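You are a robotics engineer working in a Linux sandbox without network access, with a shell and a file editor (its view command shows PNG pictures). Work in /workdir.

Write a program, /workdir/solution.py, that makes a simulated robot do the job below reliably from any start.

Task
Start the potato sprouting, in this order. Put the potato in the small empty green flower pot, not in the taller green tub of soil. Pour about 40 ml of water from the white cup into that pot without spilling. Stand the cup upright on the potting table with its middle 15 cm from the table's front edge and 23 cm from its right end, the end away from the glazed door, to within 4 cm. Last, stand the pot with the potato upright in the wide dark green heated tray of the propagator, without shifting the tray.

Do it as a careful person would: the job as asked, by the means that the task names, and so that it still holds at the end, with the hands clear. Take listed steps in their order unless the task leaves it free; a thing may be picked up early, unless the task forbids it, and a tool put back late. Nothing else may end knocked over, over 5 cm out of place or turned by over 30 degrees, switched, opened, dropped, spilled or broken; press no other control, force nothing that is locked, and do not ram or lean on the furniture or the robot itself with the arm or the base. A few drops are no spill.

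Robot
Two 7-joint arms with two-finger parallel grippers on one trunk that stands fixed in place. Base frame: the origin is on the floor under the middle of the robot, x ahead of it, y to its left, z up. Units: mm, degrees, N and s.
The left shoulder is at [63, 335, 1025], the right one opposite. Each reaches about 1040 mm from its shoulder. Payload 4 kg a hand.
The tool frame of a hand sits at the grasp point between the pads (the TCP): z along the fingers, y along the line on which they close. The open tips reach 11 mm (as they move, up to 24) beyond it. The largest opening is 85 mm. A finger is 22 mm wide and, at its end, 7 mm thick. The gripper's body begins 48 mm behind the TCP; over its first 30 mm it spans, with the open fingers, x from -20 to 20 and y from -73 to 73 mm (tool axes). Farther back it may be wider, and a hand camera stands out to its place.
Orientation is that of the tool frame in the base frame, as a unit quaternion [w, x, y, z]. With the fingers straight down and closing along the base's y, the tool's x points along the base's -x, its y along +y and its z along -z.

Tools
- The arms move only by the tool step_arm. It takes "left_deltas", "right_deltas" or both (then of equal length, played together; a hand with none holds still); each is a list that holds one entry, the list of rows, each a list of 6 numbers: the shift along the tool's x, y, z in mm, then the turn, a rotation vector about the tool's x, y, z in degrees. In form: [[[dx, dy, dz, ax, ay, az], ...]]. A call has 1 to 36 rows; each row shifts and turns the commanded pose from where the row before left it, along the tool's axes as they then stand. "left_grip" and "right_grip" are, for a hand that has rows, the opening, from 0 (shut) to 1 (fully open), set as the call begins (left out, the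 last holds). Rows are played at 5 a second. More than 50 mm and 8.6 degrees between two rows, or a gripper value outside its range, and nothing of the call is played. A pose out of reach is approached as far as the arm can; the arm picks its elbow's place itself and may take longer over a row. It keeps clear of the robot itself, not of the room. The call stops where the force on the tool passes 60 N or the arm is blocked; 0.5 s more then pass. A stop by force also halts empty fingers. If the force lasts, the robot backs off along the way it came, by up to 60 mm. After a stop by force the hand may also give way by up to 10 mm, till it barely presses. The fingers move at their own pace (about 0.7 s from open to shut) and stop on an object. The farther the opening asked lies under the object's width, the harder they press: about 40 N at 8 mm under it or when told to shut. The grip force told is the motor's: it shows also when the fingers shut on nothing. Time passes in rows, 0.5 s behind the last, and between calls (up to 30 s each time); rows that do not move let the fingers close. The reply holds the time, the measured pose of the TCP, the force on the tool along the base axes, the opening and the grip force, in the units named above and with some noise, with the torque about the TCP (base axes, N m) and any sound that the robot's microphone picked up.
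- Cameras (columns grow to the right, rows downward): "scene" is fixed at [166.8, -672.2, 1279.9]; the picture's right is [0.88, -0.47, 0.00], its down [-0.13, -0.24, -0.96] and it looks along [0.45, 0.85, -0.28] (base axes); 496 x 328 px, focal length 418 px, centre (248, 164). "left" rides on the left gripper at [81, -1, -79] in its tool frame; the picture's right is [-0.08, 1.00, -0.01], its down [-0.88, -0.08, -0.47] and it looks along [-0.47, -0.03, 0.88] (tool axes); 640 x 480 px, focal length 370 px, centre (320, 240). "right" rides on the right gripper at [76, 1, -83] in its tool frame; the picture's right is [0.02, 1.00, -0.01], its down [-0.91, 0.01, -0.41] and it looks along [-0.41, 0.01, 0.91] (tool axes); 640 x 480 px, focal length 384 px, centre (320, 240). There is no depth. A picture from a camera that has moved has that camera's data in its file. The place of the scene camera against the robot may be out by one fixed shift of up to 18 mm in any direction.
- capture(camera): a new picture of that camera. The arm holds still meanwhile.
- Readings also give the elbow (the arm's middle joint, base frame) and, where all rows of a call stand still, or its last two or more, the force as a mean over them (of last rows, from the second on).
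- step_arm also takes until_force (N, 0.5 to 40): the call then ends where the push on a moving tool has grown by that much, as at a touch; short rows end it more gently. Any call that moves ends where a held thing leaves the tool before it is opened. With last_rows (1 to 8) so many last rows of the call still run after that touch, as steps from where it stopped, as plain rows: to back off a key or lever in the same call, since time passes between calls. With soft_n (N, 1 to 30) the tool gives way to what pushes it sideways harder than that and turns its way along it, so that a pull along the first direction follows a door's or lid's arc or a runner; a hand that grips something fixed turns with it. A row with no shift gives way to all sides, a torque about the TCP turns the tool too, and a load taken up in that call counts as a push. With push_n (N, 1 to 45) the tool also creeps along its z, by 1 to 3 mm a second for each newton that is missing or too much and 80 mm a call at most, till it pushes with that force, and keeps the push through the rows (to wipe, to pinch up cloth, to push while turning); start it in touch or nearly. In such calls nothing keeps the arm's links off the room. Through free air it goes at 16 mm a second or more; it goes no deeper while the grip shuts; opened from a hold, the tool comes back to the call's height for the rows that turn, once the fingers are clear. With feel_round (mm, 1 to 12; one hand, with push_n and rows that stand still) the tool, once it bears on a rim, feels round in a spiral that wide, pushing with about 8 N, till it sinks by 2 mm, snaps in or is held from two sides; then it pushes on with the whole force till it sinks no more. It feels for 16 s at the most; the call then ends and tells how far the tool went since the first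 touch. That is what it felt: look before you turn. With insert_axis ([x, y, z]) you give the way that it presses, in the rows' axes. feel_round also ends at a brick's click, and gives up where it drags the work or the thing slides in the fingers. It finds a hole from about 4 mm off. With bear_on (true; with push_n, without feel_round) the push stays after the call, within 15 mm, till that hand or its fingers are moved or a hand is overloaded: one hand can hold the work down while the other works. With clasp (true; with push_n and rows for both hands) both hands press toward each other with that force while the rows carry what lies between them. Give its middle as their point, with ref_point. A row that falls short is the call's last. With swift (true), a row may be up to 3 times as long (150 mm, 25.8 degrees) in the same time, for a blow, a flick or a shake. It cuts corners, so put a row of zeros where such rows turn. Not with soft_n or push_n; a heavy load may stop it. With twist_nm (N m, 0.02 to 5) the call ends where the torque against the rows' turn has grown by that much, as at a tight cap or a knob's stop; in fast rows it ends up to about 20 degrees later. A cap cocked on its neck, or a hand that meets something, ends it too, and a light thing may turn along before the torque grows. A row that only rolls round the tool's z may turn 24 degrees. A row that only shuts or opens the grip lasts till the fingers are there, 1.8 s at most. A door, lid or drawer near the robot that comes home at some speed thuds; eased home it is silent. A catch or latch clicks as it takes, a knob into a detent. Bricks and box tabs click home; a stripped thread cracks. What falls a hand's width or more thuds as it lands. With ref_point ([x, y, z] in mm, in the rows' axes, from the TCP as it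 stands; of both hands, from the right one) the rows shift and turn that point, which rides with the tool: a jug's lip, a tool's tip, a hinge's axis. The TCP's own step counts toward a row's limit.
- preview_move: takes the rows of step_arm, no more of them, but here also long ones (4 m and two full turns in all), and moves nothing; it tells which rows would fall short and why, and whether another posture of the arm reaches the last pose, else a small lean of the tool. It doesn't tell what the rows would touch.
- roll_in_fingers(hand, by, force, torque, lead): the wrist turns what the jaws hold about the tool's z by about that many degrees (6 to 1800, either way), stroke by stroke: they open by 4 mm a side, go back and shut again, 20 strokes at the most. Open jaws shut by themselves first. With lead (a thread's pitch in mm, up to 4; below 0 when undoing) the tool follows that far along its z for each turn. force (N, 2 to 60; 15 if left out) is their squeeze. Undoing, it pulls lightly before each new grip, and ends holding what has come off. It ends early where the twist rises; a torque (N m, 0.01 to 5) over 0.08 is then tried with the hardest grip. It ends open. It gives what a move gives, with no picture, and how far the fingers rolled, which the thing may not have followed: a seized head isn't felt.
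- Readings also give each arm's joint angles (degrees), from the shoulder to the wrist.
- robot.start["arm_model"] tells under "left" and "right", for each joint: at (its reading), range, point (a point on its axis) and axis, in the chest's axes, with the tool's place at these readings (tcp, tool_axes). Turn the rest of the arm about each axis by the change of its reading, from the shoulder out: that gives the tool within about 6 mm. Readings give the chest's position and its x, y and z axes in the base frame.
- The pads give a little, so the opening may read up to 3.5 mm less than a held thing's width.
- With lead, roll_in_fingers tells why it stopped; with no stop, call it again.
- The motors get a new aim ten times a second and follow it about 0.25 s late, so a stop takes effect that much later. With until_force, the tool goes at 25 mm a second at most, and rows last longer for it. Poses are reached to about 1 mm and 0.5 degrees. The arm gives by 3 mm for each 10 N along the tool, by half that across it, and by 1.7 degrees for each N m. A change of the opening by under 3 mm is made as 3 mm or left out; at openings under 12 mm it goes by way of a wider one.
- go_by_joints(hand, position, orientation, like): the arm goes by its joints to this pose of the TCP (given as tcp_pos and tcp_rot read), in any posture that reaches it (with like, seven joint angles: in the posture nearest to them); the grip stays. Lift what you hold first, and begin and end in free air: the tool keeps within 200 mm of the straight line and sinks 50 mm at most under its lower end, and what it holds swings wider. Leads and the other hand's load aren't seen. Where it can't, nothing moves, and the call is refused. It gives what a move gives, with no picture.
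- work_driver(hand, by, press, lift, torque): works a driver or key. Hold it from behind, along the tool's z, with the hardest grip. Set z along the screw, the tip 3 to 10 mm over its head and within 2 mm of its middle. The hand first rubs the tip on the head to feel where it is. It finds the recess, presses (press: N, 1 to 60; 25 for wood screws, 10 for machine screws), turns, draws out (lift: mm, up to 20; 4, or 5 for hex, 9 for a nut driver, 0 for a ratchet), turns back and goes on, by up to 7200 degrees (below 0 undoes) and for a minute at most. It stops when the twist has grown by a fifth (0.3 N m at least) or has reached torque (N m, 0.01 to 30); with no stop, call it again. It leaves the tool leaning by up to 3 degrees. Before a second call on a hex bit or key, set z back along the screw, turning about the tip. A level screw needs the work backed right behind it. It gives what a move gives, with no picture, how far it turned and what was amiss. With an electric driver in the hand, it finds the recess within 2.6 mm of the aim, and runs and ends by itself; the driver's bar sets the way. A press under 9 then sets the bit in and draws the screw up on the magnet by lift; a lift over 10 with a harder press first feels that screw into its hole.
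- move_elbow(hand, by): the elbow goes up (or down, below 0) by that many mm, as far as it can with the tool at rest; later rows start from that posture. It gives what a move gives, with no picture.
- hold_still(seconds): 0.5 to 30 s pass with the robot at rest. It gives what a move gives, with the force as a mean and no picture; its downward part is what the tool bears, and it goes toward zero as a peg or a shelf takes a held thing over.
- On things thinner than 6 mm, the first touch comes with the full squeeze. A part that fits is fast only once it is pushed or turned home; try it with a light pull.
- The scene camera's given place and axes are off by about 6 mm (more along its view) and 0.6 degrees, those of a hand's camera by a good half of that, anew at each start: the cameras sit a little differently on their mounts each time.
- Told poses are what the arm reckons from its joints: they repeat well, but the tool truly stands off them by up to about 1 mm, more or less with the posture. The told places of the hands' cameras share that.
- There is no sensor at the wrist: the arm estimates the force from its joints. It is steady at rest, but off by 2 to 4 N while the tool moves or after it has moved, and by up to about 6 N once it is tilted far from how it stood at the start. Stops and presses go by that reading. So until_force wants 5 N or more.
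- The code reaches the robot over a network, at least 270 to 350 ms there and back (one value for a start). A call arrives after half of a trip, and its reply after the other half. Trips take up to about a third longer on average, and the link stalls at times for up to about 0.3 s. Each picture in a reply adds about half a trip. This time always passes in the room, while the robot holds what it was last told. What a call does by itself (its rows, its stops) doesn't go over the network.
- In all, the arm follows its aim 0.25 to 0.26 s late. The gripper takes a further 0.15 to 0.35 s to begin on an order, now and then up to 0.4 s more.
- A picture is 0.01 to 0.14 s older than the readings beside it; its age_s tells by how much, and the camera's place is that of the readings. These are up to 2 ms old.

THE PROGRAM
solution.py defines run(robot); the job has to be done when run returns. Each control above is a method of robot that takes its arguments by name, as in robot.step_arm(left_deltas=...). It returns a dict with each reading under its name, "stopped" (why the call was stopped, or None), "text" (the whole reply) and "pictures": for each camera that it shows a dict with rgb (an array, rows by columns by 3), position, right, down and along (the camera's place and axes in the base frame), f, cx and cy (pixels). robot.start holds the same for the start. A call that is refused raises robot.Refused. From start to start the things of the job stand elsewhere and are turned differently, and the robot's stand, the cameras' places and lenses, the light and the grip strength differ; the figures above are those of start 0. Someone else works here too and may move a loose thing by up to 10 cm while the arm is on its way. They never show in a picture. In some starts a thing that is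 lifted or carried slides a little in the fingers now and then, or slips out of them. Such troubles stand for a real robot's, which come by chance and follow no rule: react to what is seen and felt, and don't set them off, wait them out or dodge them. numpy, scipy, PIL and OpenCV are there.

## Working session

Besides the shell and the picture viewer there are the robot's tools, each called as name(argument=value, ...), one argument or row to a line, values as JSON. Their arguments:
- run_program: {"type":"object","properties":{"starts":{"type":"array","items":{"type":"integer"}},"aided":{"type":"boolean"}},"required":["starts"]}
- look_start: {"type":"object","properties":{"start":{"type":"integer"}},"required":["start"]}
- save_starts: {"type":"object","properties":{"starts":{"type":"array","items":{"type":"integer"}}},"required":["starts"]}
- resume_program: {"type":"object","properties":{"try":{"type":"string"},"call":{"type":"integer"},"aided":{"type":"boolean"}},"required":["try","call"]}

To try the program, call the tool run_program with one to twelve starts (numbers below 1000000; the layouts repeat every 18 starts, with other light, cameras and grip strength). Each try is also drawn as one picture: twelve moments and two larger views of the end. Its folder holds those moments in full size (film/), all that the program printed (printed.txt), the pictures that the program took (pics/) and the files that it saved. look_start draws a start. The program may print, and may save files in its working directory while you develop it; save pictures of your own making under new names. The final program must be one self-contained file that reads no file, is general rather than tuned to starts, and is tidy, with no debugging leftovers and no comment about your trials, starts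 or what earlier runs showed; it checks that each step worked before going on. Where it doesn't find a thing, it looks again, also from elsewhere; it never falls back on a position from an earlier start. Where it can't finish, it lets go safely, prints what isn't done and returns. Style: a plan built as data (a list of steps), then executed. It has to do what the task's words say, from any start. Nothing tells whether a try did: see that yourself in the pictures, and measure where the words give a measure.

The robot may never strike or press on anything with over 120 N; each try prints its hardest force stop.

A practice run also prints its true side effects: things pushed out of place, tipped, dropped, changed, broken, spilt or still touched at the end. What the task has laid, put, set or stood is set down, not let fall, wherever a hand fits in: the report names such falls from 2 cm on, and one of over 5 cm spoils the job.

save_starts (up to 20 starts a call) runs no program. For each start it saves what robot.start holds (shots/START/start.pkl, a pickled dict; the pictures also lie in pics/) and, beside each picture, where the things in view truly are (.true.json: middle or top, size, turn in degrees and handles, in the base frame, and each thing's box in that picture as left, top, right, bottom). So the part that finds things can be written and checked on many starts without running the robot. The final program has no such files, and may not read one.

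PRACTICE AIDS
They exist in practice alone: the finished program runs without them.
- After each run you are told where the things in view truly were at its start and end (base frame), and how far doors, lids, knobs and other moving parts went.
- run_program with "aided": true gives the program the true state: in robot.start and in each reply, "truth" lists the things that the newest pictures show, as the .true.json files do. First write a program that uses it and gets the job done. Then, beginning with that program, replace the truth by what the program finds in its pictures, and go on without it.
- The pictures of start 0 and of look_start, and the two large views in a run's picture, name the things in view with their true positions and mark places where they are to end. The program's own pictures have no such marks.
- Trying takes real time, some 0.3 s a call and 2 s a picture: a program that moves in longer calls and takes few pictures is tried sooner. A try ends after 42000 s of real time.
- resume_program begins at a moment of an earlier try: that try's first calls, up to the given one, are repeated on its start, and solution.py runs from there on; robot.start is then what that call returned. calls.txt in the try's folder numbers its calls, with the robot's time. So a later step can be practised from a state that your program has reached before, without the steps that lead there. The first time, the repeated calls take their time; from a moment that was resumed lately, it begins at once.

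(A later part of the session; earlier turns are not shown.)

```bash
cd /workdir && cat dev/p1_vision.py
```

```text
"""Pot the potato, water it, put the cup aside and stand the pot in the propagator.

Lengths are in mm, angles in degrees and places in the base frame unless said otherwise.
"""
from contextlib import suppress
from dataclasses import dataclass, field, replace
from functools import lru_cache
from itertools import product

import cv2
import numpy as np
from scipy import ndimage
from scipy.optimize import brentq, least_squares, minimize
from scipy.spatial import ConvexHull
from scipy.spatial.transform import Rotation

UP = np.array([0.0, 0.0, 1.0])


# ---------------------------------------------------------------- geometry

def turn(vector):
    """The matrix of a rotation vector."""
    return Rotation.from_rotvec(np.asarray(vector, float), degrees=True).as_matrix()


def turn_vector(matrix):
    return Rotation.from_matrix(matrix).as_rotvec(degrees=True)


def swing(direction, onto):
    """The least turn that takes one direction onto another."""
    return Rotation.align_vectors([onto], [direction])[0].as_matrix()


def towards(heading):
    return np.array([np.cos(np.radians(heading)), np.sin(np.radians(heading)), 0.0])


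def heading_of(vector):
    return float(np.degrees(np.arctan2(vector[1], vector[0])))


def wrap(angle):
    return (angle + 180.0) % 360.0 - 180.0


def apart(a, b):
    """Distance in plan."""
    return float(np.linalg.norm((np.asarray(a) - b)[:2]))


@dataclass
class Pose:
    at: np.ndarray
    axes: np.ndarray = field(default_factory=lambda: np.eye(3))

    def __matmul__(self, other):
        return Pose(self.outer(other.at), self.axes @ other.axes)

    def inverse(self):
        return Pose(-self.at @ self.axes, self.axes.T)

    def outer(self, points):
        """Points of this frame in the frame that holds it."""
        return np.asarray(points, float) @ self.axes.T + self.at

    def inner(self, points):
        return (np.asarray(points, float) - self.at) @ self.axes

    def shifted(self, by):
        return Pose(self.at + by, self.axes)

    @property
    def tilt(self):
        return float(np.degrees(np.arccos(np.clip(self.axes[2, 2], -1, 1))))


def ring(height, radius, count=48):
    angle = np.linspace(0, 2 * np.pi, count, endpoint=False)
    return np.stack([radius * np.cos(angle), radius * np.sin(angle), np.full(count, height)], -1)


def box_corners(low, high):
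    return np.array(list(product(*zip(low, high))), float)


def finger_boxes(opening):
    """The two fingers as boxes (low corner, high corner) in the tool frame."""
    y = opening / 2
    tip = np.sqrt(57.0 ** 2 - (y - 5.2) ** 2) - 32.0
    finger = [((-11, y, tip - 38), (11, y + 7, tip)),
              ((-8, y, tip - 44), (8, y + 14, tip - 11)),
              ((-14, y, tip - 62), (14, y + 18, tip - 37)),
              ((-19, y - 4, tip - 100), (19, y + 31, tip - 45))]
    return finger + [((lo[0], -hi[1], lo[2]), (hi[0], -lo[1], hi[2])) for lo, hi in finger]


def hand_pose(at, heading, lean):
    """The fingers lean from straight down toward the heading, with the camera on their upper side."""
    return Pose(np.array(at, float), turn(heading * UP) @ turn([0, -lean, 0]) @ np.diag([1.0, -1.0, -1.0]))


def hand_angles(pose):
    heading = heading_of(np.cross(UP, pose.axes[:, 1]))
    return heading, heading_of([-pose.axes[2, 2], pose.axes[:, 2] @ towards(heading)])


def backed(pose, by):
    return pose.shifted(-by * pose.axes[:, 2])


def subdivide(start, way, mm, degrees):
    """Poses along a way, no farther apart than this."""
    for goal in way:
        shift, spin = goal.at - start.at, turn_vector(start.axes.T @ goal.axes)
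        count = int(np.ceil(max(np.linalg.norm(shift) / mm, np.linalg.norm(spin) / degrees) - 1e-6))
        for share in np.linspace(0, 1, count + 1)[1:]:
            yield Pose(start.at + share * shift, start.axes @ turn(share * spin))
        start = goal


# ---------------------------------------------------------------- pictures

class View:
    """A hand camera's picture, with the camera's place and colour cast corrected."""

    def __init__(self, picture, tool, opening, mount=None, gain=1.0):
        axes = np.column_stack([picture[k] for k in ("right", "down", "along")])
        self.camera = Pose(np.array(picture["position"], float), axes) @ (mount or Pose(np.zeros(3)))
        self.tool = tool
        self.focal = picture["f"]
        self.centre = np.array([picture["cx"], picture["cy"]]) - 0.5
        self.rgb = (picture["rgb"] * gain).astype(np.float32)
        self.free = np.ones(self.rgb.shape[:2], np.float32)
        for box in finger_boxes(opening):
            self.cover(tool.outer(box_corners(*box)))

    def project(self, points):
        seen = self.camera.inner(points)
        return self.centre + self.focal * seen[..., :2] / np.maximum(seen[..., 2:], 1.0)

    def cover(self, points):
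        """Leave out the part of the picture that a body with these corners hides."""
        hull = cv2.convexHull(self.project(points).round().astype(np.int32))
        cv2.fillConvexPoly(self.free, hull, 0)
        cv2.polylines(self.free, [hull], True, 0, 7)

    def shows(self, points):
        """The share of these points that is in plain sight."""
        return float(sample(self.free, self.project(points)).mean())

    def pixels_per_mm(self, point):
        return self.focal / max(self.camera.inner(point)[2], 30.0)

    def shade(self, colour, blur=0.8):
        return cv2.GaussianBlur(colour(*cv2.split(self.rgb)).astype(np.float32), (0, 0), blur)


def sample(image, pixels, outside=0.0):
    return ndimage.map_coordinates(image, [pixels[..., 1], pixels[..., 0]], order=1, cval=outside)


def climb(score, start, steps):
    """The point near the start at which a score is highest."""
    for _ in range(2):
        options = {"initial_simplex": np.vstack([start, start + np.diag(steps)]), "xatol": 0.01, "fatol": 0.01}
        start = minimize(lambda x: -score(x), start, method="Nelder-Mead", options=options).x
    return start


def pad_edges(inset):
    """Points along the edges of the pale sides of the open finger pads, in the tool frame."""
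    inner, outer, back, tip = 44.05 + inset, 49.25 - inset, -26.3 + inset, 8.05 - inset
    edge = [(inner, z) for z in np.linspace(-24, 4, 10)] + [(outer, z) for z in np.linspace(-24, -2, 10)]
    edge += list(product(np.linspace(45, 48.3, 6), (back, tip)))
    return np.array([(11.0, side * y, z) for side in (-1, 1) for y, z in edge])


def calibrate(view):
    """How a camera truly sits on its bracket, and its white balance, from the fingers it sees."""
    pale = view.shade(lambda r, g, b: np.minimum(np.minimum(r, g), b), 1.0)

    def pixels(inset, shift, roll):
        seen = (view.camera.inner(view.tool.outer(pad_edges(inset))) - shift) @ turn(roll * UP)
        return view.project(view.camera.outer(seen))

    def contrast(gap, shift, roll):
        return np.fmax(sample(pale, pixels(gap, shift, roll)) - sample(pale, pixels(-gap, shift, roll), np.nan), 0)

    shifts = np.array(list(product(range(-10, 11), range(-10, 11), range(-18, 19))), float)
    best = np.r_[shifts[np.minimum(contrast(1.0, shifts[:, None], 0.0), 50).mean(1).argmax()], 0.0]
    best = climb(lambda x: contrast(0.3, x[:3], x[3]).mean(), best, [0.4] * 4)
    grey = np.array([np.median(sample(plane, pixels(2.0, best[:3], best[3]))) for plane in cv2.split(view.rgb)])
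    return Pose(best[:3], turn(best[3] * UP)), np.array([0.965, 1.0, 1.04]) * grey.mean() / grey


# ---------------------------------------------------------------- things

class Kind:
    """The shape and colour of a sort of thing; its frame has the origin on the table under it.

    colours are functions of red, green and blue, one of which is higher on the thing than round it, by
    about contrast. hue gives the ranges of log(red / green) and log(green / blue) on it. yaws are the
    turns to try when searching, and slack is how far its true outline may lie from that of the points.
    """

    def __init__(self, name, points, colours=(), contrast=20.0, hue=None, yaws=(0,), slack=1.5):
        self.name, self.points, self.colours, self.contrast = name, points, colours, contrast
        self.hue, self.yaws, self.slack = hue, yaws, slack
        self.faces = np.unique(ConvexHull(points).equations.round(4), axis=0)


@dataclass
class Thing:
    kind: Kind
    pose: Pose
    size: float = 1.0
    match: float = 0.0

    @property
    def at(self):
        return self.pose.at

    @property
    def points(self):
        return self.pose.outer(self.kind.points * self.size)

    @property
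    def height(self):
        return self.kind.points[:, 2].max() * self.size

    @property
    def radius(self):
        return np.hypot(*self.kind.points[:, :2].T).max() * self.size

    def on_axis(self, share):
        """The point at this share of its height."""
        return self.pose.outer(share * self.height * UP)

    def gap(self, points):
        """How far the nearest of these points is outside the thing, at least."""
        inner, faces = self.pose.inner(points) / self.size, self.kind.faces
        return float((inner @ faces[:, :3].T + faces[:, 3]).max(1).min() * self.size)


def lathe(*profile, count=48):
    return np.vstack([ring(height, radius, count) for height, radius in profile])


def green(r, g, b):
    return 145 * np.log((g + 80) / (r + 80))


def dark_green(r, g, b):
    return 100 * np.clip(np.log((g + 10) / (r + 10)), 0, 0.25)


def white(r, g, b):
    return np.minimum(r, b) - 0.5 * np.maximum(r, g)


def yellow(r, g, b):
    return 50 * np.log(np.maximum(np.minimum(r, g) - b, 0) + 10)


def shaded_yellow(r, g, b):
    return 140 * np.log((np.minimum(r, g) + 35) / (b + 35))


def red(r, g, b):
    return r - 1.3 * g


def brown(r, g, b):
    return np.clip((np.log((r + 10) / (b + 10)) - 0.1) / 0.2, 0, 1)


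BALL = lathe(*[(1 - np.cos(a), np.sin(a)) for a in np.linspace(0.1, np.pi - 0.1, 11)], count=24)
# The tray's back wall is higher than the others, which from the front looks like a deeper tray.
BASIN = np.vstack([ring(0, 8, 16) + corner for corner in box_corners((-98, -172, 0), (123, 172, 49))])

POTATO = Kind("potato", BALL * [32.5, 26, 24], [yellow, shaded_yellow], 30, ((-0.05, 0.4), (0.2, 1.3)),
              (0, 45, 90, 135), 2.5)
POT = Kind("pot", lathe((0, 27.2), (30, 32.6), (58, 37.8), (72, 39.7)), [green], 26, ((-3, -0.4), (0.3, 2)))
CUP = Kind("cup", lathe((0, 25), (1, 26.8), (3, 27.8), (36, 30.7), (70.3, 33.9)), [white], 40,
           ((-0.15, 0.12), (-0.2, 0.15)))
TRAY = Kind("tray", BASIN, [dark_green], 20, ((-1.2, -0.2), (0.05, 0.8)), range(-15, 16, 3), 4.0)
CLAY_POT = Kind("clay pot", lathe((0, 41), (87, 57), (108, 60)), [red], 25, ((0.4, 2), (0, 1.5)), slack=2.5)
TUB = Kind("tub", lathe((0, 44), (120, 52)), [green], 30, ((-3, -0.3), (0.2, 2)), slack=2.5)

# Parts of the propagator to keep clear of, in the frame of its tray.
FITTINGS = (Kind("front wall", box_corners((-107, -181, 0), (-100, 181, 49))),
            Kind("back wall", box_corners((100, -181, 0), (107, 181, 75))),
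            Kind("left wall", box_corners((-107, 174, 0), (107, 181, 49))),
            Kind("right wall", box_corners((-107, -181, 0), (107, -174, 49))),
            Kind("dial", box_corners((-135, 83, 0), (-100, 117, 42))),
            Kind("grow light", box_corners((-55, -185, 315), (135, 185, 360))))


@lru_cache
def hand_parts(opening):
    """The fingers, palm, camera and wrist as bodies with points all over them, in the tool frame."""
    boxes = finger_boxes(opening) + [((-20, -40, -78), (20, 40, -48)), ((30, -30, -125), (108, 30, -62))]
    shapes = [np.array(list(product(*np.linspace(low, high, 4).T))) for low, high in boxes]
    shapes.append(lathe(*[(z, 46) for z in range(-80, -360, -25)], count=16))
    return [Kind("hand", points) for points in shapes]


def hand_points(opening):
    return np.vstack([part.points for part in hand_parts(round(opening))])


def outline(view, thing, count=90):
    """Even samples round a thing's outline: weights over its points, and outward normals in the picture."""
    pixels = view.project(thing.points)
    first = cv2.convexHull(pixels.astype(np.float32), returnPoints=False).ravel()
    second = np.roll(first, -1)
    sides = pixels[second] - pixels[first]
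    lengths = np.linalg.norm(sides, axis=1) + 1e-9
    ends = np.cumsum(lengths)
    along = (np.arange(count) + 0.5) * ends[-1] / count
    side = np.searchsorted(ends, along)
    share = (ends[side] - along) / lengths[side]
    weights = np.zeros((count, len(pixels)))
    weights[np.arange(count), first[side]] = share
    weights[np.arange(count), second[side]] += 1 - share
    return weights, sides[side][:, ::-1] * [1, -1] / lengths[side, None]


def edges_near(view, shades, thing, reach):
    """Where the thing's colour ends within reach of its outline, for the part that is in plain sight."""
    weights, normals = outline(view, thing)
    pixels = view.project(weights @ thing.points)
    span = max(2.5, reach * view.pixels_per_mm(thing.points.mean(0)))
    offsets = np.arange(-span, span + 0.01, 0.25)
    lines = pixels[:, None] + offsets[:, None] * normals[:, None]
    inside, outside = lines - normals[:, None], lines + normals[:, None]
    clear = np.minimum(sample(view.free, inside), sample(view.free, outside)) > 0.99
    fall = np.max([sample(shade, inside) - sample(shade, outside) for shade in shades], 0) * clear
    best = (fall * (1 - 0.4 * (offsets / span) ** 2)).argmax(1)
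    rows = np.arange(len(best))
    in_sight = clear[:, len(offsets) // 2]
    strong = in_sight & (fall[rows, best] > 3.0)
    return weights[strong], normals[strong], lines[rows, best][strong], in_sight


def fit(thing, views, leeway, reaches=(14, 8, 4, 2)):
    """Move a thing until its outline lies on the edges in the views.

    leeway tells how far each of x, y, z, the turns about them and the size may be from the guess.
    The result's match is the share of the outline in sight that lies on an edge.
    """
    leeway, slack = np.array(leeway, float), thing.kind.slack
    loose = leeway > 0
    shaded = [(view, [view.shade(colour) for colour in thing.kind.colours]) for view in views]

    def moved(amounts):
        change = np.zeros(7)
        change[loose] = amounts * leeway[loose]
        pose = Pose(thing.at + change[:3], turn(change[3:6]) @ thing.pose.axes)
        return Thing(thing.kind, pose, thing.size + change[6])

    def misses(amounts, found):
        points = moved(amounts).points
        return [((view.project(weights @ points) - pixels) * normals).sum(1) / view.pixels_per_mm(points.mean(0))
                for view, (weights, normals, pixels, _) in zip(views, found)]

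    amounts = np.zeros(loose.sum())
    for reach in np.maximum(reaches, 1.5 * slack):
        found = [edges_near(view, shades, moved(amounts), reach) for view, shades in shaded]
        amounts = least_squares(lambda a: np.concatenate(misses(a, found) + [np.tile(a / 4, 16)]), amounts,
                                loss="cauchy", f_scale=reach / 4, max_nfev=12).x
    found = [edges_near(view, shades, moved(amounts), 4 * slack) for view, shades in shaded]
    shares = [(np.abs(miss) < slack).sum() / max(in_sight.sum(), 0.4 * len(in_sight))
              for miss, (*_, in_sight) in zip(misses(amounts, found), found)]
    return replace(moved(amounts), match=float(min(shares)))


def square_grid(half, pitch):
    steps = np.arange(-(half // pitch), half // pitch + 1) * pitch
    return np.array([(x, y, 0.0) for x, y in product(steps, steps)])


def guesses(view, kind, near, within, count=4):
    """The poses near a point on the table at which the view looks most like this kind of thing."""
    shades = np.array([view.shade(colour, 1.5) for colour in kind.colours])
    shades[:, view.free == 0] = shades[:, [0, -1]] = shades[:, :, [0, -1]] = np.nan
    band = 3 + np.ptp(kind.points[:, 0]) // 40
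    offsets, found = square_grid(40, band), []

    def shades_at(pixels):
        pixels = np.clip(pixels + 0.5, 0, np.array(view.free.shape[::-1]) - 1).astype(int)
        return shades[:, pixels[..., 1], pixels[..., 0]]

    for cell, yaw in product(square_grid(within + 39, 80), kind.yaws):
        thing = Thing(kind, Pose(near + cell, turn(yaw * UP)))
        if view.shows(thing.on_axis(0.5) + offsets) == 0:
            continue
        weights, normals = outline(view, thing, 32)
        pixels = view.project(weights @ thing.points + offsets[:, None])
        step = normals * band * view.pixels_per_mm(thing.on_axis(0.5))
        falls = np.tanh((shades_at(pixels - step) - shades_at(pixels + step)).max(0) / kind.contrast)
        scores = np.nansum(falls, 1) / np.maximum(np.isfinite(falls).sum(1), 20)
        found.append((scores.max(), thing.pose.shifted(offsets[scores.argmax()])))
    poses = []
    for score, pose in sorted(found, key=lambda pair: -pair[0]):
        if score > 0.3 and len(poses) < count and all(apart(pose.at, other.at) > 25 for other in poses):
            poses.append(pose)
    return poses


def stands_out(view, thing):
    """By how much a thing differs from its surroundings; zero if it is out of sight or its hue is wrong."""
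    weights, normals = outline(view, thing)
    pixels = view.project(weights @ thing.points)
    step = normals * max(2.0, 1.5 * thing.kind.slack * view.pixels_per_mm(thing.points.mean(0)))
    clear = np.minimum(sample(view.free, pixels - step), sample(view.free, pixels + step)) > 0.99
    if clear.mean() < 0.3:
        return 0.0
    inside, outside = (np.array([sample(plane, (pixels + side * step)[clear]) for plane in cv2.split(view.rgb)])
                       for side in (-1, 1))
    hues = np.median(-np.diff(np.log(inside + 2), axis=0), axis=1)
    if not all(low < hue < high for hue, (low, high) in zip(hues, thing.kind.hue)):
        return 0.0
    return float(np.quantile(np.max([colour(*inside) - colour(*outside) for colour in thing.kind.colours], 0), 0.25))


def likeness(view, thing, expected=None):
    """Above zero if the view bears the thing out, which takes less where it was expected; higher is better."""
    least_match, least_score = (0.55, 0.65) if expected and apart(thing.at, expected.at) < 8 else (0.65, 0.86)
    contrast = stands_out(view, thing) / thing.kind.contrast
    score = thing.match + 0.3 * min(contrast, 2.0)
    plausible = thing.match > least_match and contrast > 0.25 and abs(thing.size - 1) < 0.15
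    return score if plausible and score > least_score else 0.0


def best_of(view, kind, poses, expected=None):
    """The upright thing of this kind that the view shows at about one of these poses, or None."""
    leeway = [30, 30, 0, 0, 0, 60 * (len(kind.yaws) > 1), 0.03]
    things = [fit(Thing(kind, pose), [view], leeway) for pose in poses]
    best = max(things, key=lambda thing: likeness(view, thing, expected), default=None)
    return best if best and likeness(view, best, expected) else None


def holds_potato(view, pot):
    """Whether a view down into the pot shows something brown in it."""
    disc = np.vstack([ring(45, radius, 4 * radius) for radius in range(2, 24, 2)])
    r, g, b = (sample(plane, view.project(pot.pose.outer(disc))) for plane in cv2.split(view.rgb))
    return ((r > 0.9 * g) & (r > 1.2 * b + 4)).mean() > 0.2


def table_corner(view, height):
    """The table's front right corner, with x toward the back and y along the front edge, or None."""
    shade, steps, best = view.shade(brown, 1.2), np.arange(-300, 301, 2.0), (0.0, None)
    grid = square_grid(300, 2).reshape(len(steps), len(steps), 3)
    for yaw in np.arange(-15, 15.1, 0.5):
        frame = Pose(np.r_[view.camera.at[:2], height], turn(yaw * UP))
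        pixels = view.project(frame.outer(grid))
        plan = np.where(sample(view.free, pixels) > 0.99, sample(shade, pixels), np.nan)
        front, end = (np.nansum(np.gradient(plan, axis=axis), 1 - axis) for axis in (0, 1))
        i, j = front.argmax(), end.argmax()
        if min(front[i], end[j]) > 8 and front[i] + end[j] > best[0] and np.nanmean(plan[i:i + 100, j:j + 100]) > 0.7:
            best = front[i] + end[j], frame @ Pose(np.array([steps[i], steps[j], 0.0]))
    return best[1]


# ---------------------------------------------------------------- water

CUP_FLOOR, CUP_RIM = 3.2, 70.3


def bore(height):
    """The inner radius of a cup of size 1."""
    return 25.8 + 7.2 * (height - CUP_FLOOR) / (CUP_RIM - CUP_FLOOR)


def water_below(level, tilt=0.0):
    """The ml in a cup of size 1 whose axis meets the water's surface at this height."""
    height = np.linspace(CUP_FLOOR, CUP_RIM, 800)
    dry = np.clip((height - level) / (bore(height) * np.tan(np.radians(tilt)) + 1e-6), -1, 1)
    area = bore(height) ** 2 * (np.arccos(dry) - dry * np.sqrt(1 - dry ** 2))
    return area.mean() * (CUP_RIM - CUP_FLOOR) / 1000


def tilt_that_leaves(ml, cup):
    def excess(tilt):
        return water_below(CUP_RIM - bore(CUP_RIM) * np.tan(np.radians(tilt)), tilt) * cup.size ** 3 - ml

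    return brentq(excess, 0, 85) if ml > 1 else 86.0


def gauge(view, cup):
    """The ml in a cup that is seen from above, and the cup with its axis set through the water's middle.

    The water shows as a disc that is bluer than the cup's wall; it looks larger the higher it stands.
    """
    blue = view.shade(lambda r, g, b: np.log((b + 10) / (r + 10)), 1.0)
    light = view.shade(lambda r, g, b: np.log(r + g + b + 30), 0.7)
    circle, mouth = ring(0, cup.size, 60), cup.on_axis(1)

    def middle(disc):
        return cup.pose.outer(disc * UP * cup.size) + disc * [1, 1, 0]

    def steps(shade, disc, gap):
        inside, outside = (view.project(middle(disc) + circle * (bore(disc[..., 2:]) + by)) for by in (-gap, gap))
        return (sample(shade, inside) - sample(shade, outside)) * sample(view.free, outside)

    def edge(disc):
        return np.tanh(10 * steps(blue, disc, 0.6)).mean() + np.tanh(3 * np.abs(steps(light, disc, 0.3))).mean()

    discs = np.vstack([square_grid(8, 1.0) + level * UP for level in range(4, 56, 2)])
    disc = discs[np.tanh(10 * steps(blue, discs[:, None], 1.0)).mean(1).argmax()]
    disc = climb(edge, disc, [0.5, 0.5, 1.5])
    if np.median(steps(blue, disc, 1.0)) < 0.04:
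        return 0.0, cup
    axes = swing(cup.pose.axes[:, 2], mouth - middle(disc)) @ cup.pose.axes
    return water_below(disc[2]) * cup.size ** 3, replace(cup, pose=Pose(mouth - cup.height * axes[:, 2], axes))


def stirring(before, after, vessel):
    """The share of a vessel's mouth in which two views differ by more than exposure and a pixel's shift."""
    rim = after.project(vessel.pose.outer(ring(vessel.height, 0.9 * vessel.radius)))
    mouth = cv2.fillConvexPoly(np.zeros(after.free.shape, np.uint8), rim.round().astype(np.int32), 1) > 0
    first, second = (view.shade(lambda r, g, b: (r + g + b) / 3, 1.5) for view in (before, after))
    change = np.abs(second - np.polynomial.Polynomial.fit(first[mouth], second[mouth], 2)(first))
    return float((change > 3 + np.hypot(*np.gradient(second)))[mouth].mean())
```

```bash
cd /workdir && cat dev/p2_arm.py
```

```text
# ---------------------------------------------------------------- arms

FULLY_OPEN = 85.0


class Setback(Exception):
    """A step did not work as it should."""


class Arm:
    """One arm with its gripper and camera. load is the thing it carries, in the tool frame."""

    def __init__(self, robot, side, readings):
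        self.robot, self.side, self.readings = robot, side, readings
        self.outward = 1 if side == "left" else -1
        self.shoulder = np.array([63.0, 335.0 * self.outward, 1025.0])
        self.aim, self.load, self.other = self.pose, None, None
        self.mount, self.gain = calibrate(View(robot.start["pictures"][side], self.pose, self.opening))

    def reading(self, name):
        return self.readings[f"{self.side}_{name}"]

    @property
    def pose(self):
        axes = Rotation.from_quat(np.roll(self.reading("tcp_rot"), -1)).as_matrix()
        return Pose(np.array(self.reading("tcp_pos"), float), axes)

    @property
    def opening(self):
        return min(self.reading("gripper_width"), FULLY_OPEN)

    @property
    def squeezing(self):
        return self.reading("gripper_force") > 6 and self.opening > 30

    def carried(self, pose=None):
        """The load in the base frame, with the hand where it is or at this pose."""
        return replace(self.load, pose=(pose or self.pose) @ self.load.pose)

    def bodies(self):
        """The hand and its load as things in the base frame."""
        hand = [Thing(part, self.pose) for part in hand_parts(round(self.opening))]
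        return hand + [self.carried()] if self.load else hand

    def hold(self, thing):
        """Note that this thing, as it now stands in the base frame, rides with the hand."""
        self.load = replace(thing, pose=self.pose.inverse() @ thing.pose)

    def call(self, control, **arguments):
        try:
            reply = getattr(self.robot, control)(**arguments)
        except self.robot.Refused as refusal:
            raise Setback(f"{control} was refused: {refusal}") from refusal
        self.readings.update(reply)
        return reply

    def view(self):
        picture = self.call("capture", camera=self.side)["pictures"][self.side]
        return View(picture, self.pose, self.opening, self.mount, self.gain)

    def rows(self, poses):
        steps = [before.inverse() @ after for before, after in zip([self.aim] + poses, poses)]
        return {f"{self.side}_deltas": [[np.r_[step.at, turn_vector(step.axes)].tolist() for step in steps]]}

    def play(self, way, mm, degrees, **options):
        """Follow a way in rows of this length; tells why it stopped early, or None."""
        poses, stopped = list(subdivide(self.aim, way, mm, degrees)), None
        while poses and not stopped:
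            part, poses = poses[:36], poses[36:]
            stopped = self.call("step_arm", **self.rows(part), **options)["stopped"]
            miss = self.pose.inverse() @ part[-1]
            if not stopped and (np.linalg.norm(miss.at) > 8 or np.linalg.norm(turn_vector(miss.axes)) > 4):
                stopped = "it fell short"
            self.aim = self.pose if stopped else part[-1]
            if self.load and not self.squeezing:
                name, self.load = self.load.kind.name, None
                raise Setback(f"the {name} slipped out of the fingers")
        return stopped

    def move(self, *way, mm=12.0, degrees=4.0):
        stopped = self.play(way, mm, degrees)
        if stopped:
            raise Setback(f"the {self.side} arm did not arrive: {stopped}")

    def lower_onto(self, pose):
        """Go down until something bears the load, at about this pose: the hand then lags behind its aim."""
        for depth in (0, 3.5, 5.5, 7.5, 9.5):
            self.move(pose.shifted(-depth * UP), mm=1.0, degrees=2.0)
            if self.pose.at[2] > self.aim.at[2] + 3:
                return

    def grip(self, opening):
        order = {f"{self.side}_grip": float(np.clip(opening / FULLY_OPEN, 0, 1))}
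        if self.call("step_arm", **self.rows([self.aim] * 5), **order)["stopped"]:
            self.aim = self.pose

    def squeeze(self, width):
        """Shut the fingers on something about this wide, a little at a time until they hold it firmly."""
        for under in (7, 10.5, 14):
            self.grip(width - under)
            if self.reading("gripper_force") > 14:
                return

    def can_follow(self, way):
        poses = list(subdivide(self.aim, way, 150, 40))
        return not poses or "every row is in reach" in self.call("preview_move", **self.rows(poses))["text"]

    def bearing(self, pose):
        """The direction of a pose from the shoulder, and the hand's heading against that."""
        direction = heading_of(pose.at - self.shoulder)
        return direction, wrap(hand_angles(pose)[0] - direction)

    def strain(self, pose):
        """How awkward a pose is with the elbow up; under 1 is easy."""
        wrist = backed(pose, 310).at - self.shoulder
        reach = np.linalg.norm(wrist)
        dip = np.degrees(np.arccos(np.clip((314 ** 2 + reach ** 2 - 421 ** 2) / (628 * reach), -1, 1)))
        forearm = turn(dip * towards(heading_of(wrist) + 90)) @ wrist / reach
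        bend = np.degrees(np.arccos(forearm @ pose.axes[:, 2]))
        twist = wrap(hand_angles(pose)[0] - heading_of(wrist))
        return ((reach - 500) / 190) ** 6 + (bend / 100) ** 8 + (twist / 130) ** 4

    def halfway(self, start, goal):
        """The pose between two others that turns the wrist the way round on which it has room."""
        heading = (sum(self.bearing(start)) + sum(self.bearing(goal))) / 2
        return hand_pose((start.at + goal.at) / 2, heading, (hand_angles(start)[1] + hand_angles(goal)[1]) / 2)

    def raise_elbow(self):
        if self.reading("elbow")[2] < self.shoulder[2] + 200:
            self.call("move_elbow", hand=self.side, by=250)

    def unwind(self):
        """Take the twist out of the upper arm, with the hand staying where it is."""
        swivel, pitch, twist, *others = self.reading("joint angles")
        like = [wrap(swivel - twist), float(pitch * np.cos(np.radians(twist))), 0.0, *others]
        self.call("go_by_joints", hand=self.side, position=self.reading("tcp_pos"),
                  orientation=self.reading("tcp_rot"), like=like)
        self.aim = self.pose
```

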